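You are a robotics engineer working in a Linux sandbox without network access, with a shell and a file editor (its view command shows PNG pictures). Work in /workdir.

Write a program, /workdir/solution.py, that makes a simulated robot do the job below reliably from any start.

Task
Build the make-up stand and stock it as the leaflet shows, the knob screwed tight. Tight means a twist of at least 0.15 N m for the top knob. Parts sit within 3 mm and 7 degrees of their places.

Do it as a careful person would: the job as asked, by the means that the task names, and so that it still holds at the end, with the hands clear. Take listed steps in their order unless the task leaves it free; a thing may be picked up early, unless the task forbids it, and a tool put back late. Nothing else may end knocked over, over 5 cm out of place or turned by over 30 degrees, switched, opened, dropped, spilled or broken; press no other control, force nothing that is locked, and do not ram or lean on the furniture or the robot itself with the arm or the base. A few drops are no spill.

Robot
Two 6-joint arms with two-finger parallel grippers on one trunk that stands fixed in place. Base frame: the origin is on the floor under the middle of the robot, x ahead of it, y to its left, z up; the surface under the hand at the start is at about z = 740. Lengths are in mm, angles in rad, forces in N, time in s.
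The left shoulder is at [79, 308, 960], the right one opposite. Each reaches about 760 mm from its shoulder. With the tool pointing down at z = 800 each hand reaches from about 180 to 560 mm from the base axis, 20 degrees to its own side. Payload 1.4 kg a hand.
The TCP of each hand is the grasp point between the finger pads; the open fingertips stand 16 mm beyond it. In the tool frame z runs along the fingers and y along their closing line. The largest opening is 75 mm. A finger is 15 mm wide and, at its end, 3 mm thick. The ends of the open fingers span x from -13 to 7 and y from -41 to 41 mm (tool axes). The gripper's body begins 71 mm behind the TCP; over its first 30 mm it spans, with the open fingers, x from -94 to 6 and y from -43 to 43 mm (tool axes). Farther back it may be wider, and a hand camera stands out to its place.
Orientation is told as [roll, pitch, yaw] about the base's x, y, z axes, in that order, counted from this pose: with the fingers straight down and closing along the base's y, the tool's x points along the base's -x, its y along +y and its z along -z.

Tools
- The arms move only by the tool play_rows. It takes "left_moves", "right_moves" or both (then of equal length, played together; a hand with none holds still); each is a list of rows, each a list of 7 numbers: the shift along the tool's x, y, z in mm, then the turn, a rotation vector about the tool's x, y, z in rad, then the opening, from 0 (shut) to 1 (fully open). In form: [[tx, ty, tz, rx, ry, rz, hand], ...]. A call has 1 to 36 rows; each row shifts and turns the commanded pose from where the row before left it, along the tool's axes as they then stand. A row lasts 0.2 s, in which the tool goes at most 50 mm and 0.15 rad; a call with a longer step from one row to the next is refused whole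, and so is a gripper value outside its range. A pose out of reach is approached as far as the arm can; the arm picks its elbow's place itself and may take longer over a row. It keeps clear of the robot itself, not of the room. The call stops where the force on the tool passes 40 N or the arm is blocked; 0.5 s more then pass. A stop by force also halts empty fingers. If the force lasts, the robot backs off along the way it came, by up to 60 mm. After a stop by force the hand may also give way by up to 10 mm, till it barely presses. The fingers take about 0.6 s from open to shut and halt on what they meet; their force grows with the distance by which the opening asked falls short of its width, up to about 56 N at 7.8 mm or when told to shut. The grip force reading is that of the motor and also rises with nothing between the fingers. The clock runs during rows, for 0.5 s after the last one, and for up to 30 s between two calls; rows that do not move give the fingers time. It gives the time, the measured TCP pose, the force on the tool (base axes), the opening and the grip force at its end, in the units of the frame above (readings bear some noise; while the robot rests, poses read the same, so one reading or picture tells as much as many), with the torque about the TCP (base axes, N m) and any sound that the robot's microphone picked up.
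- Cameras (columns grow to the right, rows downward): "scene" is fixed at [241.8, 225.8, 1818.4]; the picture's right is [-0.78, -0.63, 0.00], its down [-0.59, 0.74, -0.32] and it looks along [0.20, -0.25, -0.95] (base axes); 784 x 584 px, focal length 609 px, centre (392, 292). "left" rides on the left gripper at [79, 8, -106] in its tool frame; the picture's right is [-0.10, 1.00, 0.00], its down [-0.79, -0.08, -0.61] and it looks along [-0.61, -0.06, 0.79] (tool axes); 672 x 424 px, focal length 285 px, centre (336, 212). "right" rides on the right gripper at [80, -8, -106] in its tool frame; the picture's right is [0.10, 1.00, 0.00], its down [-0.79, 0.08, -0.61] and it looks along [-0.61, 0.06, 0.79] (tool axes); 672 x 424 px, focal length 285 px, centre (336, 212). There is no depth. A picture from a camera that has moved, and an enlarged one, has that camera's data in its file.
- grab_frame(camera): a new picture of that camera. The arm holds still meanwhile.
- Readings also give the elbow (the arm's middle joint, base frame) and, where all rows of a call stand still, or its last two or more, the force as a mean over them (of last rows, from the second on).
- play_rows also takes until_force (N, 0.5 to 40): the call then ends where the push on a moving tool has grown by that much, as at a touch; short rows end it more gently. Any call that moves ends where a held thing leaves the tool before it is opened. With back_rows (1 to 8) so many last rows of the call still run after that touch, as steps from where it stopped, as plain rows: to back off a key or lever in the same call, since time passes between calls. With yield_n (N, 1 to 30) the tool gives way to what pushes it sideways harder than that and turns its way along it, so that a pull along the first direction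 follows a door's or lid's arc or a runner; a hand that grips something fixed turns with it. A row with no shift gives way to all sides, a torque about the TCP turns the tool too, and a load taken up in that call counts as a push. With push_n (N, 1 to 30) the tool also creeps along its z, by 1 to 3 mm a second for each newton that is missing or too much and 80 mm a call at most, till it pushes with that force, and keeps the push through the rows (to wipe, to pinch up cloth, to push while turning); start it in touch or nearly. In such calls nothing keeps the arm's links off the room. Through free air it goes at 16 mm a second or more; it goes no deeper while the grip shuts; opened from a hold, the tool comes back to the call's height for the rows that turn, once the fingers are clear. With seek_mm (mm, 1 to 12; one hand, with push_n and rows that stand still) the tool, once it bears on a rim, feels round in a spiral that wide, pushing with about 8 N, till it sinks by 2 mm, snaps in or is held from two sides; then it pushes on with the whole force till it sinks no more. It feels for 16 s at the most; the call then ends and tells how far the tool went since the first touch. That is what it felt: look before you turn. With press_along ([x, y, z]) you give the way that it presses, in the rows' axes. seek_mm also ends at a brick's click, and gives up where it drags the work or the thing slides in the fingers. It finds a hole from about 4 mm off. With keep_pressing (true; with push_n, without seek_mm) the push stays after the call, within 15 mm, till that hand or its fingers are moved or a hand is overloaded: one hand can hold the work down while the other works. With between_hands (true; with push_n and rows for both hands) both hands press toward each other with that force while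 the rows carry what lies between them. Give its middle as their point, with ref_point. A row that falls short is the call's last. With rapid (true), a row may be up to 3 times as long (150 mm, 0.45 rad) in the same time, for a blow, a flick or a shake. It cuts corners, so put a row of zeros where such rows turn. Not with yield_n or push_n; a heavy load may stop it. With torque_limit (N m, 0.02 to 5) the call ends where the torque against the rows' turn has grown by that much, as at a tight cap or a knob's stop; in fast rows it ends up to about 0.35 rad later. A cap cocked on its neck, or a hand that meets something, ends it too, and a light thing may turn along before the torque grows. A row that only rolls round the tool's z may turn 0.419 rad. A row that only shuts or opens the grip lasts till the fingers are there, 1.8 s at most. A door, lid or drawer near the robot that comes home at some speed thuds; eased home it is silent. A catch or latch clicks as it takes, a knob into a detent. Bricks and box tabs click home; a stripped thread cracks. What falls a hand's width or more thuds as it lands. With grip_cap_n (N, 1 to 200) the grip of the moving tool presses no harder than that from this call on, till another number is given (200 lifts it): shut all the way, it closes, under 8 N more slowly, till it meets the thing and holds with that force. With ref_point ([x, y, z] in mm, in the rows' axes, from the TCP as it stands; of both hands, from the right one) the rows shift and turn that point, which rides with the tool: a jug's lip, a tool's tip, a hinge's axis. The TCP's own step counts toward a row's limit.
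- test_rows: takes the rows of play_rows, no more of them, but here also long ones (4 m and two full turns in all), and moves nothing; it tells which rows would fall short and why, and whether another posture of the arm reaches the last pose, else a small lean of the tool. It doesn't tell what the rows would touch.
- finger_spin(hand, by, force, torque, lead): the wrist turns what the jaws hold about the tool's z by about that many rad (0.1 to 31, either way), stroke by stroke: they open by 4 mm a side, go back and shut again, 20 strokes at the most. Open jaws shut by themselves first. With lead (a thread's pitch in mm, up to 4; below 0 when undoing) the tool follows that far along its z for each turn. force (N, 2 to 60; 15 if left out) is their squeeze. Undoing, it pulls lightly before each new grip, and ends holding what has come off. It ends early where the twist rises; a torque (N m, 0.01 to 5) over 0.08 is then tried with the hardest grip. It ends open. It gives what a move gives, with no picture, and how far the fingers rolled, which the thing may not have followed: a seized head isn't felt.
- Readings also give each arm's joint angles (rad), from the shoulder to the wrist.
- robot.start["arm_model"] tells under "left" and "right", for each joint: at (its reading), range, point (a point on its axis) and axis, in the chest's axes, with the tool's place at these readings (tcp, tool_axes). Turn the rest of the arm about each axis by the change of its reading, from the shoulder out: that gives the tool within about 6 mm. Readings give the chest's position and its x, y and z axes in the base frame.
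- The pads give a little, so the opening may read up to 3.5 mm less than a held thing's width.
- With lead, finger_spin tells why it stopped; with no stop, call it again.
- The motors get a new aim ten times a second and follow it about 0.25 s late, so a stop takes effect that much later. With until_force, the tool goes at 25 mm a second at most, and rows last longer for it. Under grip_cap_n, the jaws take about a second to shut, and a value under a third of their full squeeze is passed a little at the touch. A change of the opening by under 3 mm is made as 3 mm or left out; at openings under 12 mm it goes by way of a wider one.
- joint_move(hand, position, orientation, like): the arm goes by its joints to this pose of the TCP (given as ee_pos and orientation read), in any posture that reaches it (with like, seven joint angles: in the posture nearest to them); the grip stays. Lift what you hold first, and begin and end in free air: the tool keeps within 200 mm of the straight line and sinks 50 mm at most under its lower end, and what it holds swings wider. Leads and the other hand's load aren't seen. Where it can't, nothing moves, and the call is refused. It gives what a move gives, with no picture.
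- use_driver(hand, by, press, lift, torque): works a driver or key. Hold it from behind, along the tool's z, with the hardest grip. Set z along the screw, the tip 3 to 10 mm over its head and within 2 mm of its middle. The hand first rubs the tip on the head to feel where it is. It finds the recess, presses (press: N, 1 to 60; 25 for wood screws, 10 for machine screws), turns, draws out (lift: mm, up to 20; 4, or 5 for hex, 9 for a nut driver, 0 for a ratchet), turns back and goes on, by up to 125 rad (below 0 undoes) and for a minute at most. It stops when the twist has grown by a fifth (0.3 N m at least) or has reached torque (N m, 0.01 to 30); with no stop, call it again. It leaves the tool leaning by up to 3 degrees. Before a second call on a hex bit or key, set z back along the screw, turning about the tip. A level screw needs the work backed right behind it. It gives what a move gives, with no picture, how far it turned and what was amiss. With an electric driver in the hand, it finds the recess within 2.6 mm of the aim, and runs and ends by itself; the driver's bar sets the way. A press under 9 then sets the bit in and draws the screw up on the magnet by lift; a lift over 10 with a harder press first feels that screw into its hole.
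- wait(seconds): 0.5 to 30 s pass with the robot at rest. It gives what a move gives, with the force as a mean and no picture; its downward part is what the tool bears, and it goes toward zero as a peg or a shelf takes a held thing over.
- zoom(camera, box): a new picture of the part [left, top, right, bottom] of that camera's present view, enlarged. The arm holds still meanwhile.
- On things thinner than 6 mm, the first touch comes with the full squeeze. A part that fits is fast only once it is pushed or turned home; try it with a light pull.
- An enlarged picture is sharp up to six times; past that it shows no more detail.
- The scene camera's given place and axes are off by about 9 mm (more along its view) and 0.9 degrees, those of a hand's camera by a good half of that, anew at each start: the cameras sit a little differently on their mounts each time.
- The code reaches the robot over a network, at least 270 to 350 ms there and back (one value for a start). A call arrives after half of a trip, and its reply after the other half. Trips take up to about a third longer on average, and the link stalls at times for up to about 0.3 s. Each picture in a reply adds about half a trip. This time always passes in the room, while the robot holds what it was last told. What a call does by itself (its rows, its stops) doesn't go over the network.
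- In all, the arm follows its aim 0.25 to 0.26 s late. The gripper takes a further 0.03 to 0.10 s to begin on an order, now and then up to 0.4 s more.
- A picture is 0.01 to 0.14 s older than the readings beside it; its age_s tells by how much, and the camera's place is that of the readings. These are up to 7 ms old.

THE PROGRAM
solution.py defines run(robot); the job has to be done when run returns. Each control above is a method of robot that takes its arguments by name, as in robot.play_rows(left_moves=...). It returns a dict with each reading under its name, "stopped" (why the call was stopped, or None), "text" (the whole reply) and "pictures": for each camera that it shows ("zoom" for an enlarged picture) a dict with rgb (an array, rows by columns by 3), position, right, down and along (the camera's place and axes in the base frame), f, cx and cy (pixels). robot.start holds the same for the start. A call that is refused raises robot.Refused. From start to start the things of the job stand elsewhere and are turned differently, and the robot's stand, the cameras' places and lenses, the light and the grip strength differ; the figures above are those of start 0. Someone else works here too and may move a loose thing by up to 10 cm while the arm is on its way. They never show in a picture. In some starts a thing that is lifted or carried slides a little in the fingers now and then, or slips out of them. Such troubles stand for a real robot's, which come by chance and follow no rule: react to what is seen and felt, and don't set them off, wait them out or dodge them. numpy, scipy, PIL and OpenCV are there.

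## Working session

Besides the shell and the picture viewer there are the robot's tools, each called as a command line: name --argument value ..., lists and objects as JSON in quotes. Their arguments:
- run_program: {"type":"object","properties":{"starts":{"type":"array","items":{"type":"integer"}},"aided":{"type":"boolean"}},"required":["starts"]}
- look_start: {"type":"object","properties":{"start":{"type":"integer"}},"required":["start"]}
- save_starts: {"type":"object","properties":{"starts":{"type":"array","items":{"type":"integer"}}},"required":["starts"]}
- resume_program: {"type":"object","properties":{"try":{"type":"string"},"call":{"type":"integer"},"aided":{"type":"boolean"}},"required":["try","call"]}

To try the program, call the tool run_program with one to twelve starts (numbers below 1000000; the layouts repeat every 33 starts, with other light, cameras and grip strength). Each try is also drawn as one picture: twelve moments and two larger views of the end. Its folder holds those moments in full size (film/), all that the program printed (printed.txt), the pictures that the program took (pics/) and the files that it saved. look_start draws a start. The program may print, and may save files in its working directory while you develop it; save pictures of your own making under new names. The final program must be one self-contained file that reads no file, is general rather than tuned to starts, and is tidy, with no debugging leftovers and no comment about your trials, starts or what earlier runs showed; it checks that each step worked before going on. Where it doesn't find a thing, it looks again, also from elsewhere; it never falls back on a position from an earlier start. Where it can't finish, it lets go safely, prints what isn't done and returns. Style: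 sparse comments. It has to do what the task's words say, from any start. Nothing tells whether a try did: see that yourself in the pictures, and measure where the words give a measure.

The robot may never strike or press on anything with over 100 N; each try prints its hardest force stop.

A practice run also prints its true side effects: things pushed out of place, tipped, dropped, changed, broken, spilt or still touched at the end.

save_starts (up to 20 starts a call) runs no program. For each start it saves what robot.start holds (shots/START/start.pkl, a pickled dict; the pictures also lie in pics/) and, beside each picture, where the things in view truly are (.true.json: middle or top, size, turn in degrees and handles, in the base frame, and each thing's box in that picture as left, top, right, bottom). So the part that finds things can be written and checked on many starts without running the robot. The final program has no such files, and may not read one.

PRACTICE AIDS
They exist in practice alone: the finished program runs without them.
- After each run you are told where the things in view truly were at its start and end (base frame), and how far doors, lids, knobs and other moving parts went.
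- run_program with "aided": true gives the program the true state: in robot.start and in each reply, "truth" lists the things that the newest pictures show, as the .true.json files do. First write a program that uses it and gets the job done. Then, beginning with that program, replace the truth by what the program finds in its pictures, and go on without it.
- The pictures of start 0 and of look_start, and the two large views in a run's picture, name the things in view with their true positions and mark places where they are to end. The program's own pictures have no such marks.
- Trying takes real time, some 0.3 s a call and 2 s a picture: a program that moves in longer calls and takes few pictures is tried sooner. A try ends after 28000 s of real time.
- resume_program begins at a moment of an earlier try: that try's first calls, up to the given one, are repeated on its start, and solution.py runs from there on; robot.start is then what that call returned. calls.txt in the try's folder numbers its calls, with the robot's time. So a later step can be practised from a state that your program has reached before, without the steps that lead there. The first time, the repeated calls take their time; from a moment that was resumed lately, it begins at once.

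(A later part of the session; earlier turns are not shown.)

run_program --starts '[5,17,33,41,13,36,42,43,40,48,51,37]'

```text
start 5: the program ran to its end; ended at 2495 s after 1371 calls; force stops 0; side effects: none; picture: runs/034_start5/film.png
truly, at the start (base frame, mm): large tier middle [565.0, 327.0, 750.0], turned -88.0 degrees; small tier middle [646.0, -75.0, 753.0], turned -79.0 degrees; divider panel middle [486.0, 477.0, 786.0], turned -92.0 degrees; night cream jar middle [660.0, 506.0, 759.0], turned 32.0 degrees; nail varnish bottle middle [452.0, -169.0, 774.0], turned 47.0 degrees; navy lipstick middle [420.0, -270.0, 776.0], turned 101.0 degrees; divider panel middle [524.0, 476.0, 786.0], turned -92.0 degrees; night cream jar middle [405.0, 306.0, 759.0], turned -26.0 degrees; nail varnish bottle middle [393.0, 178.0, 774.0], turned -153.0 degrees; navy lipstick middle [509.0, -361.0, 776.0], turned -99.0 degrees; divider panel middle [562.0, 474.0, 786.0], turned -92.0 degrees; night cream jar middle [709.0, 241.0, 759.0], turned -100.0 degrees; nail varnish bottle middle [441.0, 29.0, 774.0], turned 159.0 degrees; navy lipstick middle [610.0, -339.0, 776.0], turned 54.0 degrees; divider panel middle [600.0, 473.0, 786.0], turned -92.0 degrees; night cream jar middle [408.0, 404.0, 759.0], turned -158.0 degrees
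truly, at the end (base frame, mm): large tier middle [525.0, 114.0, 764.0], turned -163.0 degrees; small tier middle [525.0, 114.0, 847.0], turned -72.0 degrees; divider panel middle [512.0, 159.0, 796.0], turned 107.0 degrees; night cream jar middle [553.0, 163.0, 777.0], turned -130.0 degrees; nail varnish bottle middle [576.0, 130.0, 872.0], turned 100.0 degrees; navy lipstick middle [500.0, 67.0, 874.0], turned 127.0 degrees; divider panel middle [571.0, 127.0, 796.0], turned 17.0 degrees; night cream jar middle [476.0, 139.0, 777.0], turned -49.0 degrees; nail varnish bottle middle [475.0, 98.0, 872.0], turned -147.0 degrees; navy lipstick middle [572.0, 89.0, 874.0], turned -41.0 degrees; divider panel middle [479.0, 100.0, 796.0], turned -163.0 degrees; nail varnish bottle middle [541.0, 63.0, 872.0], turned 161.0 degrees; navy lipstick middle [479.0, 138.0, 874.0], turned 111.0 degrees; nail varnish bottle middle [509.0, 165.0, 872.0], turned 73.0 degrees; navy lipstick middle [549.0, 161.0, 874.0], turned 178.0 degrees; top knob middle [525.0, 114.0, 875.0], turned -154.0 degrees
The stand is built and stocked, and its knob is tight.
missing [] seated 19 real 4116 1371 521

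start 17: the program ran to its end; ended at 1246 s after 657 calls; force stops 0; side effects: none; picture: runs/034_start17/film.png
truly, at the start (base frame, mm): large tier middle [507.0, 124.0, 750.0], turned -177.0 degrees; small tier middle [446.0, -262.0, 753.0], turned 87.0 degrees; divider panel middle [393.0, 310.0, 786.0], turned -90.0 degrees; night cream jar middle [329.0, 292.0, 759.0], turned 119.0 degrees; nail varnish bottle middle [334.0, 103.0, 774.0], turned -29.0 degrees; navy lipstick middle [329.0, -485.0, 776.0], turned -78.0 degrees; divider panel middle [431.0, 310.0, 786.0], turned -90.0 degrees; night cream jar middle [560.0, 283.0, 759.0], turned 81.0 degrees; nail varnish bottle middle [328.0, -234.0, 774.0], turned 144.0 degrees; navy lipstick middle [628.0, -212.0, 776.0], turned -102.0 degrees; divider panel middle [469.0, 310.0, 786.0], turned -90.0 degrees; night cream jar middle [300.0, -127.0, 759.0], turned 143.0 degrees; nail varnish bottle middle [381.0, -405.0, 774.0], turned 136.0 degrees; navy lipstick middle [625.0, -419.0, 776.0], turned -1.0 degrees; divider panel middle [507.0, 310.0, 786.0], turned -90.0 degrees; night cream jar middle [552.0, -27.0, 759.0], turned 149.0 degrees
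truly, at the end (base frame, mm): large tier middle [374.0, -13.0, 764.0], turned 164.0 degrees; small tier middle [374.0, -12.0, 847.0], turned 165.0 degrees; divider panel middle [387.0, 34.0, 796.0], turned 75.0 degrees; nail varnish bottle middle [387.0, 39.0, 872.0], turned -2.0 degrees; navy lipstick middle [401.0, -59.0, 874.0], turned -31.0 degrees; divider panel middle [328.0, 0.0, 796.0], turned 164.0 degrees; night cream jar middle [346.0, 37.0, 777.0], turned 21.0 degrees; nail varnish bottle middle [361.0, -64.0, 872.0], turned 170.0 degrees; navy lipstick middle [420.0, 15.0, 874.0], turned -48.0 degrees; divider panel middle [360.0, -59.0, 796.0], turned 74.0 degrees; nail varnish bottle middle [425.0, -27.0, 872.0], turned -179.0 degrees; navy lipstick middle [348.0, 34.0, 874.0], turned 47.0 degrees; night cream jar middle [325.0, -40.0, 777.0], turned 143.0 degrees; nail varnish bottle middle [323.0, 2.0, 872.0], turned -3.0 degrees; navy lipstick middle [327.0, -39.0, 874.0], turned -60.0 degrees; top knob middle [374.0, -12.0, 875.0], turned -45.0 degrees
The stand is built and stocked, and its knob is tight.
missing [] seated 19 real 2091 657 240

start 33: the program ran to its end; ended at 1356 s after 688 calls; force stops 0; side effects: none; picture: runs/034_start33/film.png
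truly, at the start (base frame, mm): large tier middle [543.0, 198.0, 750.0], turned 12.0 degrees; small tier middle [520.0, -185.0, 753.0], turned -90.0 degrees; divider panel middle [490.0, 382.0, 786.0], turned -97.0 degrees; night cream jar middle [361.0, 344.0, 759.0], turned -86.0 degrees; nail varnish bottle middle [347.0, 53.0, 774.0], turned 119.0 degrees; navy lipstick middle [416.0, -269.0, 776.0], turned -115.0 degrees; divider panel middle [528.0, 377.0, 786.0], turned -97.0 degrees; night cream jar middle [360.0, -74.0, 759.0], turned 33.0 degrees; nail varnish bottle middle [385.0, -196.0, 774.0], turned 22.0 degrees; navy lipstick middle [524.0, -332.0, 776.0], turned -1.0 degrees; divider panel middle [565.0, 372.0, 786.0], turned -97.0 degrees; night cream jar middle [361.0, 141.0, 759.0], turned -1.0 degrees; nail varnish bottle middle [624.0, -293.0, 774.0], turned 109.0 degrees; navy lipstick middle [396.0, -133.0, 776.0], turned -31.0 degrees; divider panel middle [603.0, 367.0, 786.0], turned -97.0 degrees; night cream jar middle [392.0, 230.0, 759.0], turned 29.0 degrees
truly, at the end (base frame, mm): large tier middle [471.0, 42.0, 764.0], turned -120.0 degrees; small tier middle [471.0, 43.0, 847.0], turned -122.0 degrees; divider panel middle [494.0, 84.0, 796.0], turned 60.0 degrees; night cream jar middle [417.0, 27.0, 777.0], turned 99.0 degrees; nail varnish bottle middle [500.0, 89.0, 872.0], turned 153.0 degrees; navy lipstick middle [483.0, -9.0, 874.0], turned -83.0 degrees; divider panel middle [512.0, 19.0, 796.0], turned -30.0 degrees; night cream jar middle [486.0, -11.0, 777.0], turned -148.0 degrees; nail varnish bottle middle [442.0, -2.0, 872.0], turned 57.0 degrees; navy lipstick middle [419.0, 31.0, 874.0], turned 48.0 degrees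; divider panel middle [446.0, 1.0, 796.0], turned 60.0 degrees; night cream jar middle [455.0, 96.0, 777.0], turned -132.0 degrees; nail varnish bottle middle [516.0, 15.0, 872.0], turned 163.0 degrees; navy lipstick middle [523.0, 55.0, 874.0], turned -17.0 degrees; divider panel middle [428.0, 67.0, 796.0], turned -30.0 degrees; nail varnish bottle middle [426.0, 71.0, 872.0], turned -81.0 degrees
The stand is built and stocked, and its knob is tight.
missing [] seated 19 real 2187 688 244

start 41: the program ran to its end; ended at 1198 s after 613 calls; force stops 0; side effects: none; picture: runs/034_start41/film.png
truly, at the start (base frame, mm): large tier middle [481.0, 228.0, 750.0], turned -87.0 degrees; small tier middle [414.0, -126.0, 753.0], turned -179.0 degrees; divider panel middle [418.0, 425.0, 786.0], turned -60.0 degrees; night cream jar middle [313.0, 436.0, 759.0], turned 61.0 degrees; nail varnish bottle middle [270.0, -229.0, 774.0], turned -148.0 degrees; navy lipstick middle [490.0, -356.0, 776.0], turned -28.0 degrees; divider panel middle [451.0, 445.0, 786.0], turned -60.0 degrees; night cream jar middle [286.0, 344.0, 759.0], turned -147.0 degrees; nail varnish bottle middle [429.0, -320.0, 774.0], turned -173.0 degrees; navy lipstick middle [582.0, -284.0, 776.0], turned 42.0 degrees; divider panel middle [484.0, 464.0, 786.0], turned -60.0 degrees; night cream jar middle [590.0, -31.0, 759.0], turned 42.0 degrees; nail varnish bottle middle [466.0, -266.0, 774.0], turned 58.0 degrees; navy lipstick middle [642.0, -196.0, 776.0], turned 24.0 degrees; divider panel middle [517.0, 483.0, 786.0], turned -60.0 degrees; night cream jar middle [292.0, -112.0, 759.0], turned -62.0 degrees
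truly, at the end (base frame, mm): large tier middle [441.0, 50.0, 764.0], turned -99.0 degrees; small tier middle [441.0, 51.0, 847.0], turned -97.0 degrees; divider panel middle [435.0, 3.0, 796.0], turned -99.0 degrees; night cream jar middle [396.0, 18.0, 777.0], turned -118.0 degrees; nail varnish bottle middle [448.0, 104.0, 872.0], turned -89.0 degrees; navy lipstick middle [473.0, 9.0, 874.0], turned 28.0 degrees; divider panel middle [394.0, 58.0, 796.0], turned -9.0 degrees; night cream jar middle [485.0, 83.0, 777.0], turned -158.0 degrees; nail varnish bottle middle [433.0, -2.0, 872.0], turned -113.0 degrees; navy lipstick middle [409.0, 93.0, 874.0], turned 74.0 degrees; divider panel middle [449.0, 99.0, 796.0], turned -99.0 degrees; night cream jar middle [474.0, 6.0, 777.0], turned 84.0 degrees; nail varnish bottle middle [494.0, 45.0, 872.0], turned 112.0 degrees; navy lipstick middle [483.0, 84.0, 874.0], turned 50.0 degrees; divider panel middle [488.0, 43.0, 796.0], turned -9.0 degrees; night cream jar middle [409.0, 96.0, 777.0], turned -43.0 degrees
The stand is built and stocked, and its knob is tight.
missing [] seated 19 real 2090 613 225

start 13: the program ran to its end; ended at 782 s after 455 calls; force stops 0; side effects: none; picture: runs/034_start13/film.png
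truly, at the start (base frame, mm): large tier middle [425.0, 258.0, 750.0], turned 173.0 degrees; small tier middle [390.0, -151.0, 753.0], turned -77.0 degrees; divider panel middle [343.0, 410.0, 786.0], turned -90.0 degrees; night cream jar middle [230.0, 442.0, 759.0], turned -159.0 degrees; nail varnish bottle middle [495.0, 13.0, 774.0], turned -88.0 degrees; navy lipstick middle [514.0, -200.0, 776.0], turned 152.0 degrees; divider panel middle [381.0, 410.0, 786.0], turned -90.0 degrees; night cream jar middle [365.0, 499.0, 759.0], turned 149.0 degrees; nail varnish bottle middle [233.0, -336.0, 774.0], turned 56.0 degrees; navy lipstick middle [522.0, -71.0, 776.0], turned 3.0 degrees; divider panel middle [419.0, 410.0, 786.0], turned -90.0 degrees; night cream jar middle [234.0, -114.0, 759.0], turned -164.0 degrees; nail varnish bottle middle [265.0, -169.0, 774.0], turned 0.0 degrees; navy lipstick middle [521.0, -292.0, 776.0], turned -14.0 degrees; divider panel middle [457.0, 410.0, 786.0], turned -90.0 degrees; night cream jar middle [527.0, 73.0, 759.0], turned -62.0 degrees
truly, at the end (base frame, mm): large tier middle [389.0, 69.0, 764.0], turned 90.0 degrees; small tier middle [390.0, -151.0, 753.0], turned -77.0 degrees; divider panel middle [341.0, 68.0, 796.0], turned -180.0 degrees; night cream jar middle [230.0, 442.0, 759.0], turned -159.0 degrees; nail varnish bottle middle [495.0, 13.0, 774.0], turned -88.0 degrees; navy lipstick middle [514.0, -200.0, 776.0], turned 152.0 degrees; divider panel middle [436.0, 119.0, 776.0], turned 20.0 degrees; night cream jar middle [365.0, 499.0, 759.0], turned 149.0 degrees; nail varnish bottle middle [233.0, -336.0, 774.0], turned 56.0 degrees; navy lipstick middle [522.0, -71.0, 776.0], turned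 3.0 degrees; divider panel middle [437.0, 68.0, 796.0], turned 179.0 degrees; night cream jar middle [234.0, -114.0, 759.0], turned -164.0 degrees; nail varnish bottle middle [265.0, -169.0, 774.0], turned 0.0 degrees; navy lipstick middle [521.0, -292.0, 776.0], turned -14.0 degrees; divider panel middle [388.0, 117.0, 796.0], turned 90.0 degrees; night cream jar middle [527.0, 73.0, 759.0], turned -62.0 degrees
e "solution.py", line 4, in body
    j.build();j.finish()
    ~~~~~~~^^
  File "/workdir/src/job.py", line 651, in build
    raise Trouble(f"{kind}: {trouble}")
arm.Trouble: panel: it is out of reach

missing [] seated 4 real 1360 455 207

start 36: the program ran to its end; ended at 1368 s after 718 calls; force stops 0; side effects: none; picture: runs/034_start36/film.png
truly, at the start (base frame, mm): large tier middle [494.0, 188.0, 750.0], turned 89.0 degrees; small tier middle [556.0, -169.0, 753.0], turned -84.0 degrees; divider panel middle [504.0, 359.0, 786.0], turned -99.0 degrees; night cream jar middle [500.0, 439.0, 759.0], turned -152.0 degrees; nail varnish bottle middle [615.0, -393.0, 774.0], turned -1.0 degrees; navy lipstick middle [608.0, -338.0, 776.0], turned -139.0 degrees; divider panel middle [541.0, 353.0, 786.0], turned -99.0 degrees; night cream jar middle [425.0, 371.0, 759.0], turned 66.0 degrees; nail varnish bottle middle [485.0, -347.0, 774.0], turned 99.0 degrees; navy lipstick middle [422.0, -246.0, 776.0], turned 63.0 degrees; divider panel middle [579.0, 347.0, 786.0], turned -99.0 degrees; night cream jar middle [647.0, 62.0, 759.0], turned 90.0 degrees; nail varnish bottle middle [485.0, -440.0, 774.0], turned -27.0 degrees; navy lipstick middle [650.0, -437.0, 776.0], turned 151.0 degrees; divider panel middle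 [616.0, 341.0, 786.0], turned -99.0 degrees; night cream jar middle [435.0, 42.0, 759.0], turned 79.0 degrees
truly, at the end (base frame, mm): large tier middle [463.0, 1.0, 764.0], turned -19.0 degrees; small tier middle [463.0, 0.0, 847.0], turned -108.0 degrees; divider panel middle [479.0, 46.0, 796.0], turned 70.0 degrees; night cream jar middle [413.0, -25.0, 777.0], turned -139.0 degrees; nail varnish bottle middle [481.0, 50.0, 872.0], turned 45.0 degrees; navy lipstick middle [487.0, -47.0, 874.0], turned -107.0 degrees; night cream jar middle [438.0, 50.0, 777.0], turned -11.0 degrees; nail varnish bottle middle [413.0, 16.0, 872.0], turned 164.0 degrees; navy lipstick middle [416.0, -24.0, 874.0], turned 76.0 degrees; divider panel middle [418.0, 17.0, 796.0], turned 161.0 degrees; night cream jar middle [513.0, 26.0, 777.0], turned -15.0 degrees; nail varnish bottle middle [513.0, -17.0, 872.0], turned 27.0 degrees; navy lipstick middle [511.0, 24.0, 874.0], turned -135.0 degrees; divider panel middle [447.0, -45.0, 796.0], turned -110.0 degrees; nail varnish bottle middle [447.0, -50.0, 872.0], turned 79.0 degrees; navy lipstick middle [440.0, 48.0, 874.0], turned -164.0 degrees
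The stand is built and stocked, and its knob is tight.
missing [] seated 19 real 2201 718 260

start 42: the program ran to its end; ended at 1390 s after 733 calls; force stops 0; side effects: none; picture: runs/034_start42/film.png
truly, at the start (base frame, mm): large tier middle [543.0, 208.0, 750.0], turned -66.0 degrees; small tier middle [567.0, -218.0, 753.0], turned 36.0 degrees; divider panel middle [409.0, 379.0, 786.0], turned -68.0 degrees; night cream jar middle [619.0, 397.0, 759.0], turned -11.0 degrees; nail varnish bottle middle [365.0, -14.0, 774.0], turned 2.0 degrees; navy lipstick middle [460.0, -484.0, 776.0], turned 40.0 degrees; divider panel middle [445.0, 393.0, 786.0], turned -68.0 degrees; night cream jar middle [342.0, 355.0, 759.0], turned 34.0 degrees; nail varnish bottle middle [616.0, -15.0, 774.0], turned -11.0 degrees; navy lipstick middle [406.0, -441.0, 776.0], turned 116.0 degrees; divider panel middle [480.0, 407.0, 786.0], turned -68.0 degrees; night cream jar middle [340.0, -86.0, 759.0], turned -98.0 degrees; nail varnish bottle middle [364.0, -218.0, 774.0], turned 155.0 degrees; navy lipstick middle [349.0, -156.0, 776.0], turned 29.0 degrees; divider panel middle [515.0, 421.0, 786.0], turned -68.0 degrees; night cream jar middle [339.0, 79.0, 759.0], turned 88.0 degrees
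truly, at the end (base frame, mm): large tier middle [468.0, 50.0, 764.0], turned -89.0 degrees; small tier middle [468.0, 50.0, 847.0], turned 4.0 degrees; divider panel middle [421.0, 49.0, 796.0], turned 1.0 degrees; night cream jar middle [431.0, 10.0, 777.0], turned 21.0 degrees; nail varnish bottle middle [466.0, 103.0, 872.0], turned 23.0 degrees; navy lipstick middle [428.0, 85.0, 874.0], turned 107.0 degrees; divider panel middle [467.0, 99.0, 796.0], turned -89.0 degrees; nail varnish bottle middle [521.0, 53.0, 872.0], turned -8.0 degrees; navy lipstick middle [433.0, 11.0, 874.0], turned -172.0 degrees; divider panel middle [518.0, 51.0, 796.0], turned 1.0 degrees; night cream jar middle [506.0, 92.0, 777.0], turned -174.0 degrees; nail varnish bottle middle [471.0, -3.0, 872.0], turned 164.0 degrees; navy lipstick middle [503.0, 90.0, 874.0], turned 40.0 degrees; divider panel middle [469.0, 2.0, 796.0], turned 92.0 degrees; night cream jar middle [509.0, 12.0, 777.0], turned 166.0 degrees; nail varnish bottle middle [415.0, 46.0, 872.0], turned -98.0 degrees
The stand is built and stocked, and its knob is tight.
missing [] seated 19 real 2332 733 260

start 43: the program ran to its end; ended at 1547 s after 843 calls; force stops 0; side effects: none; picture: runs/034_start43/film.png
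truly, at the start (base frame, mm): large tier middle [544.0, 306.0, 750.0], turned -84.0 degrees; small tier middle [533.0, -121.0, 753.0], turned -90.0 degrees; divider panel middle [515.0, 453.0, 786.0], turned -87.0 degrees; night cream jar middle [479.0, 542.0, 759.0], turned 127.0 degrees; nail varnish bottle middle [383.0, 274.0, 774.0], turned -123.0 degrees; navy lipstick middle [329.0, 78.0, 776.0], turned 167.0 degrees; divider panel middle [553.0, 455.0, 786.0], turned -87.0 degrees; night cream jar middle [404.0, 476.0, 759.0], turned 147.0 degrees; nail varnish bottle middle [635.0, 111.0, 774.0], turned 134.0 degrees; divider panel middle [591.0, 458.0, 786.0], turned -87.0 degrees; night cream jar middle [350.0, 341.0, 759.0], turned -73.0 degrees; nail varnish bottle middle [324.0, 196.0, 774.0], turned -8.0 degrees; navy lipstick middle [365.0, -195.0, 776.0], turned -57.0 degrees; divider panel middle [629.0, 460.0, 786.0], turned -87.0 degrees; night cream jar middle [357.0, -15.0, 759.0], turned 73.0 degrees; nail varnish bottle middle [437.0, -342.0, 774.0], turned 45.0 degrees
truly, at the end (base frame, mm): large tier middle [493.0, 113.0, 764.0], turned -102.0 degrees; small tier middle [533.0, -121.0, 753.0], turned -90.0 degrees; divider panel middle [447.0, 124.0, 796.0], turned 168.0 degrees; night cream jar middle [464.0, 159.0, 777.0], turned 45.0 degrees; nail varnish bottle middle [383.0, 274.0, 774.0], turned -123.0 degrees; navy lipstick middle [329.0, 78.0, 776.0], turned 167.0 degrees; divider panel middle [519.0, 454.0, 786.0], turned -86.0 degrees; night cream jar middle [540.0, 142.0, 777.0], turned 155.0 degrees; nail varnish bottle middle [635.0, 111.0, 774.0], turned 134.0 degrees; navy lipstick middle [553.0, -229.0, 776.0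], turned -158.0 degrees; divider panel middle [502.0, 162.0, 796.0], turned -102.0 degrees; night cream jar middle [350.0, 341.0, 759.0], turned -73.0 degrees; nail varnish bottle middle [324.0, 196.0, 774.0], turned -8.0 degrees; navy lipstick middle [365.0, -195.0, 776.0], turned -57.0 degrees; divider panel middle [482.0, 65.0, 796.0], turned 77.0 degrees; night cream jar middle [446.0, 83.0, 777.0], turned 62.0 degrees
lution.py", line 4, in body
    j.build();j.finish()
    ~~~~~~~^^
  File "/workdir/src/job.py", line 651, in build
    raise Trouble(f"{kind}: {trouble}")
arm.Trouble: panel: something is in the way

missing ['panel'] seated 3 real 2457 843 417

start 40: the program ran to its end; ended at 1535 s after 824 calls; force stops 0; side effects: none; picture: runs/034_start40/film.png
truly, at the start (base frame, mm): large tier middle [542.0, 238.0, 750.0], turned -88.0 degrees; small tier middle [515.0, -128.0, 753.0], turned -77.0 degrees; divider panel middle [463.0, 388.0, 786.0], turned -77.0 degrees; night cream jar middle [352.0, 416.0, 759.0], turned 125.0 degrees; nail varnish bottle middle [356.0, 151.0, 774.0], turned -54.0 degrees; navy lipstick middle [668.0, 35.0, 776.0], turned 129.0 degrees; divider panel middle [500.0, 396.0, 786.0], turned -77.0 degrees; night cream jar middle [377.0, 277.0, 759.0], turned 1.0 degrees; nail varnish bottle middle [403.0, -319.0, 774.0], turned 17.0 degrees; navy lipstick middle [498.0, -300.0, 776.0], turned -36.0 degrees; divider panel middle [537.0, 405.0, 786.0], turned -77.0 degrees; night cream jar middle [477.0, 491.0, 759.0], turned 155.0 degrees; nail varnish bottle middle [701.0, -189.0, 774.0], turned 108.0 degrees; navy lipstick middle [531.0, -255.0, 776.0], turned -4.0 degrees; divider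 panel middle [574.0, 413.0, 786.0], turned -77.0 degrees; night cream jar middle [350.0, -37.0, 759.0], turned 137.0 degrees
truly, at the end (base frame, mm): large tier middle [408.0, 29.0, 764.0], turned -32.0 degrees; small tier middle [408.0, 29.0, 847.0], turned -35.0 degrees; divider panel middle [449.0, 2.0, 796.0], turned -32.0 degrees; night cream jar middle [354.0, 16.0, 777.0], turned 151.0 degrees; nail varnish bottle middle [365.0, 60.0, 872.0], turned -90.0 degrees; navy lipstick middle [461.0, 38.0, 874.0], turned 103.0 degrees; divider panel middle [368.0, 55.0, 796.0], turned -32.0 degrees; night cream jar middle [461.0, 43.0, 777.0], turned 5.0 degrees; nail varnish bottle middle [377.0, -13.0, 872.0], turned 72.0 degrees; navy lipstick middle [398.0, 82.0, 874.0], turned 40.0 degrees; divider panel middle [382.0, -11.0, 796.0], turned 58.0 degrees; night cream jar middle [395.0, 83.0, 777.0], turned 54.0 degrees; nail varnish bottle middle [437.0, 73.0, 872.0], turned 161.0 degrees; navy lipstick middle [417.0, -23.0, 874.0], turned 13.0 degrees; divider panel middle [433.0, 70.0, 796.0], turned -122.0 degrees; night cream jar middle [420.0, -24.0, 777.0], turned -169.0 degrees
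The stand is built and stocked, and its knob is tight.
missing [] seated 19 real 2446 824 312

start 48: the program ran to its end; ended at 1847 s after 1038 calls; force stops 0; side effects: none; picture: runs/034_start48/film.png
truly, at the start (base frame, mm): large tier middle [613.0, 278.0, 750.0], turned -90.0 degrees; small tier middle [679.0, -162.0, 753.0], turned -94.0 degrees; divider panel middle [501.0, 448.0, 786.0], turned -89.0 degrees; night cream jar middle [345.0, 361.0, 759.0], turned -17.0 degrees; nail varnish bottle middle [496.0, -13.0, 774.0], turned -72.0 degrees; navy lipstick middle [382.0, -160.0, 776.0], turned -101.0 degrees; divider panel middle [539.0, 449.0, 786.0], turned -89.0 degrees; night cream jar middle [495.0, 560.0, 759.0], turned -59.0 degrees; nail varnish bottle middle [446.0, 230.0, 774.0], turned 34.0 degrees; navy lipstick middle [526.0, -149.0, 776.0], turned 179.0 degrees; divider panel middle [577.0, 449.0, 786.0], turned -89.0 degrees; night cream jar middle [375.0, 481.0, 759.0], turned -43.0 degrees; nail varnish bottle middle [410.0, -85.0, 774.0], turned -11.0 degrees; navy lipstick middle [655.0, 110.0, 776.0], turned -155.0 degrees; divider panel middle [615.0, 450.0, 786.0], turned -89.0 degrees; night cream jar middle [320.0, 133.0, 759.0], turned -88.0 degrees
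truly, at the end (base frame, mm): large tier middle [434.0, 109.0, 764.0], turned -171.0 degrees; small tier middle [434.0, 109.0, 847.0], turned -82.0 degrees; divider panel middle [386.0, 101.0, 796.0], turned 9.0 degrees; nail varnish bottle middle [382.0, 101.0, 872.0], turned -66.0 degrees; navy lipstick middle [476.0, 77.0, 874.0], turned -43.0 degrees; night cream jar middle [389.0, 140.0, 777.0], turned -156.0 degrees; nail varnish bottle middle [442.0, 56.0, 872.0], turned 24.0 degrees; navy lipstick middle [403.0, 67.0, 874.0], turned -140.0 degrees; divider panel middle [427.0, 157.0, 796.0], turned 99.0 degrees; night cream jar middle [467.0, 154.0, 777.0], turned 167.0 degrees; nail varnish bottle middle [487.0, 116.0, 872.0], turned 8.0 degrees; navy lipstick middle [466.0, 152.0, 874.0], turned -150.0 degrees; divider panel middle [482.0, 116.0, 796.0], turned 9.0 degrees; nail varnish bottle middle [427.0, 162.0, 872.0], turned 134.0 degrees; navy lipstick middle [393.0, 142.0, 874.0], turned 154.0 degrees; top knob middle [434.0, 109.0, 875.0], turned -143.0 degrees
The stand is built and stocked, and its knob is tight.
missing [] seated 19 real 2862 1038 372

start 51: the program ran to its end; ended at 3107 s after 1656 calls; force stops 0; side effects: none; picture: runs/034_start51/film.png
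truly, at the start (base frame, mm): large tier middle [615.0, 321.0, 750.0], turned -90.0 degrees; small tier middle [621.0, -65.0, 753.0], turned -100.0 degrees; divider panel middle [472.0, 499.0, 786.0], turned -81.0 degrees; night cream jar middle [481.0, 359.0, 759.0], turned -126.0 degrees; nail varnish bottle middle [430.0, -21.0, 774.0], turned -49.0 degrees; navy lipstick middle [418.0, -153.0, 776.0], turned -155.0 degrees; divider panel middle [509.0, 505.0, 786.0], turned -81.0 degrees; night cream jar middle [443.0, 263.0, 759.0], turned -119.0 degrees; nail varnish bottle middle [680.0, 62.0, 774.0], turned -2.0 degrees; navy lipstick middle [475.0, -132.0, 776.0], turned 71.0 degrees; divider panel middle [547.0, 511.0, 786.0], turned -81.0 degrees; night cream jar middle [382.0, 338.0, 759.0], turned 54.0 degrees; nail varnish bottle middle [382.0, 107.0, 774.0], turned 33.0 degrees; navy lipstick middle [494.0, -258.0, 776.0], turned 77.0 degrees; divider panel middle [584.0, 517.0, 786.0], turned -81.0 degrees; night cream jar middle [406.0, 188.0, 759.0], turned 120.0 degrees
truly, at the end (base frame, mm): large tier middle [526.0, 98.0, 764.0], turned -62.0 degrees; small tier middle [526.0, 98.0, 847.0], turned -62.0 degrees; divider panel middle [482.0, 74.0, 796.0], turned -152.0 degrees; night cream jar middle [510.0, 45.0, 777.0], turned -29.0 degrees; nail varnish bottle middle [501.0, 144.0, 872.0], turned -39.0 degrees; navy lipstick middle [577.0, 83.0, 874.0], turned -113.0 degrees; divider panel middle [503.0, 139.0, 796.0], turned 118.0 degrees; nail varnish bottle middle [572.0, 123.0, 872.0], turned 26.0 degrees; navy lipstick middle [540.0, 149.0, 874.0], turned 108.0 degrees; night cream jar middle [542.0, 150.0, 777.0], turned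 -86.0 degrees; nail varnish bottle middle [479.0, 73.0, 872.0], turned 73.0 degrees; navy lipstick middle [510.0, 46.0, 874.0], turned 104.0 degrees; divider panel middle [548.0, 56.0, 796.0], turned -62.0 degrees; night cream jar middle [579.0, 82.0, 777.0], turned -137.0 degrees; nail varnish bottle middle [551.0, 51.0, 872.0], turned -40.0 degrees; navy lipstick middle [474.0, 113.0, 874.0], turned -86.0 degrees
The stand is built and stocked, and its knob is tight.
missing [] seated 19 real 5071 1656 638

start 37: the program ran to its end; ended at 1428 s after 738 calls; force stops 0; side effects: none; picture: runs/034_start37/film.png
truly, at the start (base frame, mm): large tier middle [527.0, 138.0, 750.0], turned -82.0 degrees; small tier middle [591.0, -253.0, 753.0], turned -168.0 degrees; divider panel middle [490.0, 338.0, 786.0], turned -89.0 degrees; night cream jar middle [674.0, 213.0, 759.0], turned -87.0 degrees; nail varnish bottle middle [373.0, -35.0, 774.0], turned -27.0 degrees; navy lipstick middle [749.0, -256.0, 776.0], turned -153.0 degrees; divider panel middle [528.0, 339.0, 786.0], turned -89.0 degrees; night cream jar middle [406.0, 327.0, 759.0], turned -140.0 degrees; nail varnish bottle middle [410.0, -125.0, 774.0], turned -81.0 degrees; navy lipstick middle [455.0, -481.0, 776.0], turned 143.0 degrees; divider panel middle [566.0, 340.0, 786.0], turned -89.0 degrees; night cream jar middle [672.0, 278.0, 759.0], turned -21.0 degrees; nail varnish bottle middle [477.0, -425.0, 774.0], turned -33.0 degrees; navy lipstick middle [593.0, -369.0, 776.0], turned -139.0 degrees; divider panel middle [604.0, 341.0, 786.0], turned -89.0 degrees; night cream jar middle [376.0, 83.0, 759.0], turned -23.0 degrees
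truly, at the end (base frame, mm): large tier middle [407.0, 113.0, 764.0], turned 160.0 degrees; small tier middle [407.0, 113.0, 847.0], turned 158.0 degrees; divider panel middle [424.0, 158.0, 796.0], turned 70.0 degrees; night cream jar middle [457.0, 137.0, 777.0], turned 144.0 degrees; nail varnish bottle middle [427.0, 162.0, 872.0], turned -6.0 degrees; navy lipstick middle [456.0, 133.0, 874.0], turned -129.0 degrees; divider panel middle [452.0, 96.0, 796.0], turned -20.0 degrees; night cream jar middle [431.0, 63.0, 777.0], turned 156.0 degrees; nail varnish bottle middle [456.0, 93.0, 872.0], turned -54.0 degrees; navy lipstick middle [358.0, 92.0, 874.0], turned -119.0 degrees; divider panel middle [361.0, 130.0, 796.0], turned 160.0 degrees; night cream jar middle [383.0, 163.0, 777.0], turned -96.0 degrees; nail varnish bottle middle [388.0, 64.0, 872.0], turned 48.0 degrees; navy lipstick middle [386.0, 162.0, 874.0], turned -62.0 degrees; divider panel middle [389.0, 67.0, 796.0], turned 70.0 degrees; night cream jar middle [355.0, 89.0, 777.0], turned -46.0 degrees
The stand is built and stocked, and its knob is tight.
missing [] seated 19 real 2295 738 269
```

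```bash
cd /workdir; for s in 13 43 5 51; do echo "start $s"; python tmp/sm.py 034_start$s | cut -c1-230 | head -32; done
```

```text
start 13
== 034_start13
c21 t57 large l15:36 looks 12 blind 0 nostand 7 gr 1 Fz 9 put [-0.6 0.8 0.2] [-0.3 0. -0.2]
c62 t116 panel l15:31 looks 10 blind 0 nostand 1 gr 2 Fz 11 again wedge [ 3.9 -0.2] [2.9 1.5 9.7] put [-1.1 0.7 -0.7] [ 0.1 0. -0.3] confirm 0.97 [-0.8 -0.1 -0.4]
c108 t188 panel l22:32 looks 6 blind 0 nostand 0 gr 2 Fz 6 wedge [3.3 0.2] [ 0.9 -0.2 10.8] put [-2.1 0.2 -1.4] [ 0.2 0.7 -0.6] confirm 0.95 [ 0.7 -0.2  0.2]
c139 t242 panel l15:33 looks 9 blind 8 nostand 4 gr 2 Fz 6 wedge [ 3.2 -0.6] [ 2.  -0.1 10.6] <c173 left hand out of reach, approached as far as the arm can: row 1 (row 1: the arm can't take that pose from this posture; short by 0
c189 t330 panel l0:32 looks 12 blind 0 nostand 0 gr 1 Fz 10 wedge [ 4.5 -1.9] [ 5.6  2.4 10.7] wedge [ 7.6 -2.9] [9.  0.1 9.9] wedge [ 8.6 -2.6] [11.1  0.7 10.4] put [10.2 0.5 -1.8] [ 0.7 -3.1 0.5] confirm 0.60 [17.1  0.6  4.3] co
c238 t406 panel l15:33 looks 9 blind 8 nostand 0 gr 2 Fz 9 seen False [ 0.1  0.  -0. ] wedge [4.3 0.4] [ 3.6 -3.3 10.6] put [ 2.3 -2.9 -5.2] [-0.3 -0.5 -0.4] confirm 0.00 [ 2.2 -3.  -5.2] confirm 0.70 [ 19.4   0.7 -12. ] confirm 0
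c282 t477 panel l15:33 looks 0 blind 0 nostand 0 gr 0 Fz 3 seen False [ 0.1 -0.2  0. ] TROUBLE it is gone examine 0.71/92 0.69/92 0.69/88 0.66/97 0.66/83 0.60/93 0.60/87 0.59/73 examine 0.69/88 0.69/92 0.67/89 0.40/89 0.40/91 0.37
c303 t522 panel l15:33 looks 22 blind 5 nostand 0 gr 2 Fz 23 wedge [3.8 0. ] [ 4.8  0.3 11.6] TROUBLE it does not go down again again again put [-0.5 0.1 0.7] [ 0.1 -0.3 -0. ] confirm 0.98 [-0.3  0.   0.7] review panel confirm 0.5
Traceback (most recent call last):
Traceback (most recent call last):
arm.Trouble: panel: it is out of reach
c395 t670 panel l15:33 looks 8 blind 0 nostand 0 gr 2 Fz 7 wedge [4.5 0.2] [ 5.3 -1.3 11.5] put [-0.2 -0.7 -0.5] [-0.4 0.3 -0.2] confirm 0.97 [-0.3 -0.6  0.2] TROUBLE it is out of reach examine 0.74/94 0.74/86 0.72/87 0.72/92 0.72
start 43
== 034_start43
c21 t56 large l15:36 looks 16 blind 0 nostand 8 gr 3 Fz 8 jam put [-1.9 -0.8 -0.1] [-0.3 0.1 -1.1]
c73 t129 panel l22:31 looks 15 blind 7 nostand 0 gr 2 Fz 7 wedge [4.5 0.3] [ 9.8 -3.  15.9] wedge [5.5 1.7] [11.4 -1.5 15.8] wedge [6.5 2.9] [11.  -0.4 15.2] wedge [7.5 3.6] [14.4  0.5 16.2] again wedge [4.5 0.3] [ 4.7 -1.1 13.8] 
c126 t211 panel l22:32 looks 5 blind 0 nostand 0 gr 2 Fz 8 wedge [4.5 0.2] [1.8 1.2 8.6] put [-2.1 0.3 -0.2] [ 0.1 0.4 -0.5] confirm 0.98 [-1.3  0.1 -0.1]
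c155 t257 panel l33:36 looks 4 blind 0 nostand 0 gr 1 Fz 4 put [ 0.3 -0.2 -0. ] [ 0.2 -0.6 0.2]
c176 t289 panel l15:32 looks 7 blind 4 nostand 0 gr 1 Fz 6 wedge [ 3.9 -0.3] [ 4.5  1.3 13.1] put [ 0.6 -0.9 0.1] [-0.3 0.6 0. ] confirm 0.96 [ 0.5 -0.6  0.6]
c208 t348 panel l25:37 looks 20 blind 0 nostand 6 gr 2 Fz 11 again again again again again put [0.3 0.7 0.6] [ 0.2 -0.5 -0.3]
c270 t438 panel l0:31 looks 6 blind 0 nostand 0 gr 1 Fz 3 wedge [ 4.2 -0.3] [ 3.9 -0.7 11.4] put [-0.4 -0.2 -1.2] [0.2 1. 0. ] confirm 0.93 [-0.7 -0.7  0.1]
c299 t482 jar l0:29 looks 5 blind 5 nostand 0 gr 1 Fz 5 put [-0.7 0.8 0.8] [-0.3 -0.8 -0.2]
c322 t518 jar l49:32 looks 4 blind 0 nostand 0 gr 2 Fz 10 put [-2. 0.4 0.3] [-0.2 0. -0.4]
c345 t555 jar r49:33 looks 4 blind 0 nostand 0 gr 1 Fz 7 put [-1.4 -0.3 0.4] [ 0.1 0.3 -0.1]
c367 t592 base l42:31 looks 0 blind 0 nostand 0 gr 2 Fz 3 <c377 stopped in row 1 (left hand): the held thing left the tool; the commanded pose is now the measured one> TROUBLE stopped in row 1 (left hand): the held thing left the 
c460 t797 panel l15:36 looks 6 blind 0 nostand 0 gr 3 Fz 5 put [-0.2 -0. 0.4] [ 0. -0.3 -0.1] confirm 1.00 [-0.3  0.2  0.9]
c491 t847 panel l15:37 looks 0 blind 0 nostand 0 gr 1 Fz 30 TROUBLE something is in the way
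c505 t866 panel l25:37 looks 0 blind 0 nostand 0 gr 1 Fz 31 TROUBLE something is in the way
c519 t888 panel l33:37 looks 0 blind 0 nostand 0 gr 3 Fz 12 TROUBLE the grip is amiss review panel confirm 0.00 [ 0.2 -0.2  0.1] confirm 0.00 [ 0.2 -0.2  0.1] examine 0.36/1 0.35/93 0.35/87 0.35/82 0.33/90 0.33/90 0.32/61 0.32/3 e
c632 t1134 panel l15:37 looks 0 blind 0 nostand 0 gr 1 Fz 33 TROUBLE something is in the way examine 0.42/2 0.41/2 0.35/1 0.33/1 0.28/1 -0.01/89 -0.01/81 -0.01/98 examine 0.43/2 0.43/2 0.42/2 0.42/2 0.41/2 0.40/2 0.38/1 0.35/0 exa
c678 t1220 panel l25:36 looks 0 blind 0 nostand 0 gr 2 Fz 19 TROUBLE something is in the way examine 0.43/78 0.38/93 0.38/87 0.37/1 0.35/28 0.33/29 0.30/88 0.27/92 examine 0.43/0 0.38/90 0.38/90 0.35/88 0.30/90 0.30/90 0.28/95 0.2
c730 t1321 panel l33:36 looks 0 blind 0 nostand 0 gr 1 Fz 19 TROUBLE something is in the way examine 0.51/76 0.39/77 0.39/1 0.37/92 0.37/88 0.30/3 0.24/88 0.24/27 examine 0.43/0 0.40/90 0.39/90 0.30/87 0.30/93 0.30/88 0.28/92 0.27
c795 t1454 panel l40:36 looks 0 blind 0 nostand 0 gr 1 Fz 18 TROUBLE something is in the way examine 0.50/1 0.50/1 0.50/89 0.50/91 0.49/90 0.48/90 0.44/91 0.44/89 examine 0.62/1 0.60/0 0.33/90 0.32/88 0.28/92 0.28/88 0.28/91 0.24/
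Traceback (most recent call last):
arm.Trouble: something is in the way
Traceback (most recent call last):
arm.Trouble: panel: something is in the way
c830 t1526 panel l47:35 looks 0 blind 0 nostand 0 gr 1 Fz 14 TROUBLE something is in the way
start 5
== 034_start5
c21 t56 large l33:35 looks 46 blind 1 nostand 39 gr 2 Fz 7 blocked again blocked again blocked again blocked again blocked again blocked again TROUBLE it does not go in put [-0.3 -0.7 -0. ] [-0. -0. 0.1]
c156 t288 large l15:35 looks 34 blind 0 nostand 33 gr 1 Fz 8 blocked again blocked again blocked again blocked again blocked again blocked again TROUBLE it does not go in put [ 1.3 -2.1 0. ] [ 0. -0. -0.]
c263 t481 large l25:35 looks 46 blind 0 nostand 39 gr 1 Fz 8 blocked again blocked again blocked again blocked again blocked again blocked again TROUBLE it does not go in put [ 0.8 -0.6 -0. ] [ 0. -0. 0.1]
c390 t694 large l25:35 looks 48 blind 0 nostand 19 gr 2 Fz 7 blocked again blocked again blocked again blocked again blocked again blocked again TROUBLE it does not go in put [ 1.4 -1.6 -0. ] [ 0. -0. -0.4]
c527 t930 large l15:34 looks 33 blind 0 nostand 29 gr 1 Fz 8 blocked again blocked again blocked again blocked put [-0.7 0.3 -0. ] [-0.1 0.1 0. ]
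c620 t1089 panel l22:31 looks 8 blind 0 nostand 0 gr 1 Fz 4 wedge [4.5 0. ] [ 1.8 -0.5 10.8] put [-1.8 0.6 -0.7] [ 0.5 0.7 -0.7] confirm 0.96 [ 0.5 -0.2  0.2]
c654 t1148 panel l22:32 looks 6 blind 0 nostand 0 gr 1 Fz 6 wedge [4.1 0.1] [3.3 1.9 9.7] put [-1.1 0.2 -0.3] [-0. 0.2 -0.3] confirm 0.89 [-0.5  0.1  0.2]
c684 t1192 base l42:30 looks 0 blind 0 nostand 0 gr 3 Fz 7
c702 t1229 panel l34:29 looks 5 blind 0 nostand 0 gr 2 Fz 5 wedge [ 4.3 -0.3] [2.9 1.3 9.3] put [-1.6 0.4 0. ] [ 0.1 0.5 -0.4] confirm 0.94 [-0.8  0.3  0.2]
c731 t1278 panel l33:36 looks 4 blind 0 nostand 0 gr 3 Fz 6 put [ 0.6 -0.8 0.4] [ 0.2 -0.1 -0.2]
c754 t1312 base l42:30 looks 0 blind 0 nostand 0 gr 2 Fz 7
c770 t1346 panel l22:32 looks 4 blind 0 nostand 0 gr 2 Fz 3 wedge [ 3.6 -0.2] [3.6 1.4 8.4] put [-1.3 0.3 -0.3] [-0.2 0.5 0. ] confirm 0.89 [-0.8  0.3 -0.4]
c798 t1393 jar l49:29 looks 3 blind 0 nostand 1 gr 1 Fz 7 put [-2. 1.1 1. ] [ 0.3 0.6 -0.1]
c819 t1428 jar l42:33 looks 3 blind 0 nostand 0 gr 1 Fz 4 put [-0.8 -1.2 0.3] [-0.1 -0.1 -0. ]
c839 t1460 base l42:30 looks 0 blind 0 nostand 0 gr 2 Fz 10
c854 t1492 jar l42:32 looks 3 blind 0 nostand 0 gr 2 Fz 5 put [-1.3 1. -0. ] [-0.1 -0.1 -0.3]
c875 t1525 base l32:27 looks 0 blind 0 nostand 0 gr 1 Fz 6
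c890 t1556 jar l49:31 looks 4 blind 0 nostand 0 gr 3 Fz 4 put [-2.1 -1.6 0.1] [ 0. 0.5 -0.5]
c915 t1598 small r48:30 looks 11 blind 0 nostand 9 gr 2 Fz 11 blocked put [-0. 1.1 3.6] [ 0.6 -0.5 0.4] confirm 0.96 [-0.6 -1.2  1.1]
c956 t1668 knob l54:26 looks 17 blind 2 nostand 3 gr 2 Fz 7 blocked blocked blocked blocked TROUBLE it does not go on put [ 0.6 -8.3 0. ] [-0. 0. 0.2]
c1032 t1830 knob l25:35 looks 5 blind 0 nostand 0 gr 1 Fz 6 put [-1.4 0.7 8.3] [ 0. 0.2 -46.7] 7.3 7.0 6.6 6.1 5.7 5.2 4.8 4.4 3.9 3.4 2.9 2.5 2.0 1.5 1.0 0.6 0.2/-30.5/0.33 0.1/-44.3/0.56 0.1 0.3
c1177 t2189 varni l42:35 looks 3 blind 0 nostand 0 gr 3 Fz 4 put [ 1.6 -1.1 -0. ] [-0.7 -0.1 -0.2]
c1200 t2226 varni l34:36 looks 3 blind 0 nostand 0 gr 1 Fz 4 put [ 0.9 -0.3 -0. ] [ 0.1 0.1 -0. ]
c1219 t2254 varni l25:37 looks 4 blind 0 nostand 0 gr 1 Fz 3 put [ 0.4 -0.4 -0.3] [-0.1 -0.1 -0.3]
c1240 t2284 varni l25:37 looks 3 blind 0 nostand 0 gr 1 Fz 3 put [-0.6 -0.5 -0.2] [-0.2 -0. 0.2]
c1259 t2310 lipst r49:32 looks 6 blind 0 nostand 0 gr 1 Fz 3 put [ 0.6 1.6 -0.6] [ 0.2 -0.2 0.2]
c1287 t2355 lipst r42:34 looks 7 blind 0 nostand 0 gr 2 Fz 3 put [-0.9 -1.9 -0.6] [-0.1 0.2 0.2]
c1317 t2403 lipst r34:35 looks 5 blind 0 nostand 0 gr 1 Fz 5 put [-0.5 0.4 -0.8] [-0.3 -0.2 -0.2]
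c1341 t2440 lipst l34:36 looks 7 blind 0 nostand 0 gr 2 Fz 3 again put [ 0.3 -1.7 -0.8] [-0.8 -0.4 0.1]
start 51
== 034_start51
c21 t55 large l25:35 looks 33 blind 0 nostand 32 gr 1 Fz 7 blocked again blocked again blocked again blocked again blocked again blocked again TROUBLE it does not go in put [ 1.3 -1.2 0. ] [ 0. -0. -0.2]
c129 t263 large l25:36 looks 38 blind 0 nostand 37 gr 2 Fz 7 blocked again blocked again blocked again blocked again blocked again blocked again TROUBLE it does not go in put [0.1 1.4 0. ] [ 0. -0. 0.1]
c243 t479 large l15:35 looks 42 blind 0 nostand 41 gr 2 Fz 7 blocked again blocked again blocked again blocked again blocked again blocked again TROUBLE it does not go in put [-1.9 -0.8 0. ] [ 0. -0. 1.5]
c370 t715 large l33:35 looks 0 blind 0 nostand 0 gr 1 Fz 3 <c379 stopped in row 5 (left hand): the held thing left the tool; the commanded pose is now the measured one> TROUBLE stopped in row 5 (left hand): the held thing left the
c389 t743 large l25:34 looks 44 blind 0 nostand 29 gr 2 Fz 9 blocked again blocked again blocked again blocked again blocked again blocked again TROUBLE it does not go in put [-0.7 1.9 0. ] [-0. 0. 0.]
c518 t984 large l33:34 looks 44 blind 0 nostand 18 gr 2 Fz 8 blocked again blocked again blocked again blocked again blocked again blocked again TROUBLE it does not go in put [0. 0.6 0. ] [0. 0. 0.3]
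c651 t1232 large l40:34 looks 30 blind 0 nostand 9 gr 1 Fz 3 blocked jam jam jam jam jam jam TROUBLE it sticks put [ 0. 0.3 -0. ] [ 0. -0. -0.2]
c735 t1363 large l33:34 looks 11 blind 0 nostand 8 gr 1 Fz 3 put [-0.2 0. -0.3] [-0.2 0.1 0.1]
c774 t1425 panel l34:25 looks 28 blind 15 nostand 0 gr 3 Fz 7 wedge [4.5 0.3] [ 9.9 -1.5 14.8] wedge [5.5 1.3] [ 9.9 -1.6 14.8] wedge [6.5 2.1] [12.7 -1.4 14.2] wedge [7.5 3. ] [13.   0.2 14.7] again wedge [4.5 0.2] [11.9 -3.  18.
c863 t1571 panel l22:30 looks 5 blind 0 nostand 0 gr 2 Fz 3 wedge [ 4.5 -0.1] [ 3.6 -0.3  8.9] put [-2.6 0.3 -0.9] [ 0.2 0.6 -0.4] confirm 0.98 [-0.  -0.2  0.4]
c894 t1631 panel l22:32 looks 7 blind 0 nostand 0 gr 1 Fz 6 wedge [ 3.9 -0.1] [1.4 0.9 9.3] put [-1.8 0.3 -0.5] [-0.3 0.4 -0. ] confirm 0.96 [-0.8  0.6 -0.5]
c925 t1680 panel l33:37 looks 4 blind 0 nostand 0 gr 1 Fz 8 put [ 0.6 -0.9 0.6] [ 0.1 -0.4 0.1]
c947 t1714 panel l34:24 looks 41 blind 11 nostand 1 gr 2 Fz 13 wedge [4.4 0. ] [ 5.1  6.4 17.2] wedge [ 5.4 -2.8] [ 9.5  2.5 15.3] wedge [ 6.4 -4.4] [ 9.7 -0.9 15.2] again wedge [ 3.1 -0.3] [ 6.4  8.5 17.8] again again <c1001 left
c1087 t1961 base l42:29 looks 0 blind 0 nostand 0 gr 3 Fz 2
c1104 t2002 panel l22:32 looks 7 blind 0 nostand 0 gr 1 Fz 4 wedge [ 4.5 -0.3] [0.8 1.  8.5] put [-2.2 0.4 -0.6] [-0.1 0.6 -0.1] confirm 0.96 [-1.2  0.  -0.4]
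c1135 t2056 jar l49:32 looks 3 blind 0 nostand 0 gr 1 Fz 4 put [ 0.1 -0.4 0.3] [-0.2 0.1 0.3]
c1154 t2087 jar r49:33 looks 3 blind 0 nostand 2 gr 2 Fz 12 put [-0.7 -0. 0.6] [0.1 0.2 0. ]
c1177 t2130 base l42:29 looks 0 blind 0 nostand 0 gr 1 Fz 8
c1193 t2170 jar l42:32 looks 4 blind 0 nostand 0 gr 2 Fz 4 put [-0.5 -0.7 0.5] [-0. -0.3 -0. ]
c1215 t2206 base l42:28 looks 0 blind 0 nostand 0 gr 1 Fz 3
c1230 t2238 jar l42:31 looks 3 blind 0 nostand 0 gr 1 Fz 5 put [-1.1 0.3 0.5] [ 0.1 -0.1 -0.3]
c1249 t2271 small r42:31 looks 11 blind 0 nostand 11 gr 1 Fz 3 put [ 0.2 -0.7 0.6] [0.2 0.1 0.1]
c1288 t2336 knob r49:32 looks 5 blind 0 nostand 0 gr 2 Fz 9 put [ 0.7 -0.7 7.2] [ 0.5 1.7 -46.5] 7.4 7.2 6.8 6.4 5.9 5.6 5.2 4.8 4.3 3.9 3.5 3.0 2.5 2.1 1.7 1.2 0.9 0.7/50.8/0.31 0.5/29.3/0.28 0.7
c1440 t2718 varni l25:36 looks 4 blind 0 nostand 0 gr 3 Fz 7 put [-0.5 -1. -0.6] [-0.9 -0.3 0.4]
c1464 t2759 varni l34:36 looks 3 blind 0 nostand 0 gr 1 Fz 4 put [-0.3 1.2 0.1] [ 0.2 0. -0.5]
c1483 t2790 varni l25:37 looks 5 blind 0 nostand 0 gr 1 Fz 3 put [-0.1 -0.5 -0.1] [-0.1 0.1 -0. ]
c1507 t2828 varni l54:21 looks 2 blind 0 nostand 2 gr 2 Fz 6 put [ 3.4 -2.4 0. ] [-0. -0. 0.2]
c1525 t2871 varni l25:36 looks 4 blind 0 nostand 0 gr 2 Fz 3 put [-0.6 0.2 -0.7] [ 0.3 0.6 -0.1]
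c1547 t2907 lipst r42:34 looks 5 blind 0 nostand 0 gr 2 Fz 3 put [-0.2 -0.7 -0.6] [ 0.2 -0.3 -0.2]
c1573 t2954 lipst l34:34 looks 8 blind 0 nostand 0 gr 1 Fz 3 put [ 1.2 0.3 -0.2] [-0.2 -0.5 0.1]
c1604 t3009 lipst r34:35 looks 4 blind 0 nostand 0 gr 1 Fz 4 put [-0.5 1. -1.1] [-0. 0.2 -0.2]
```

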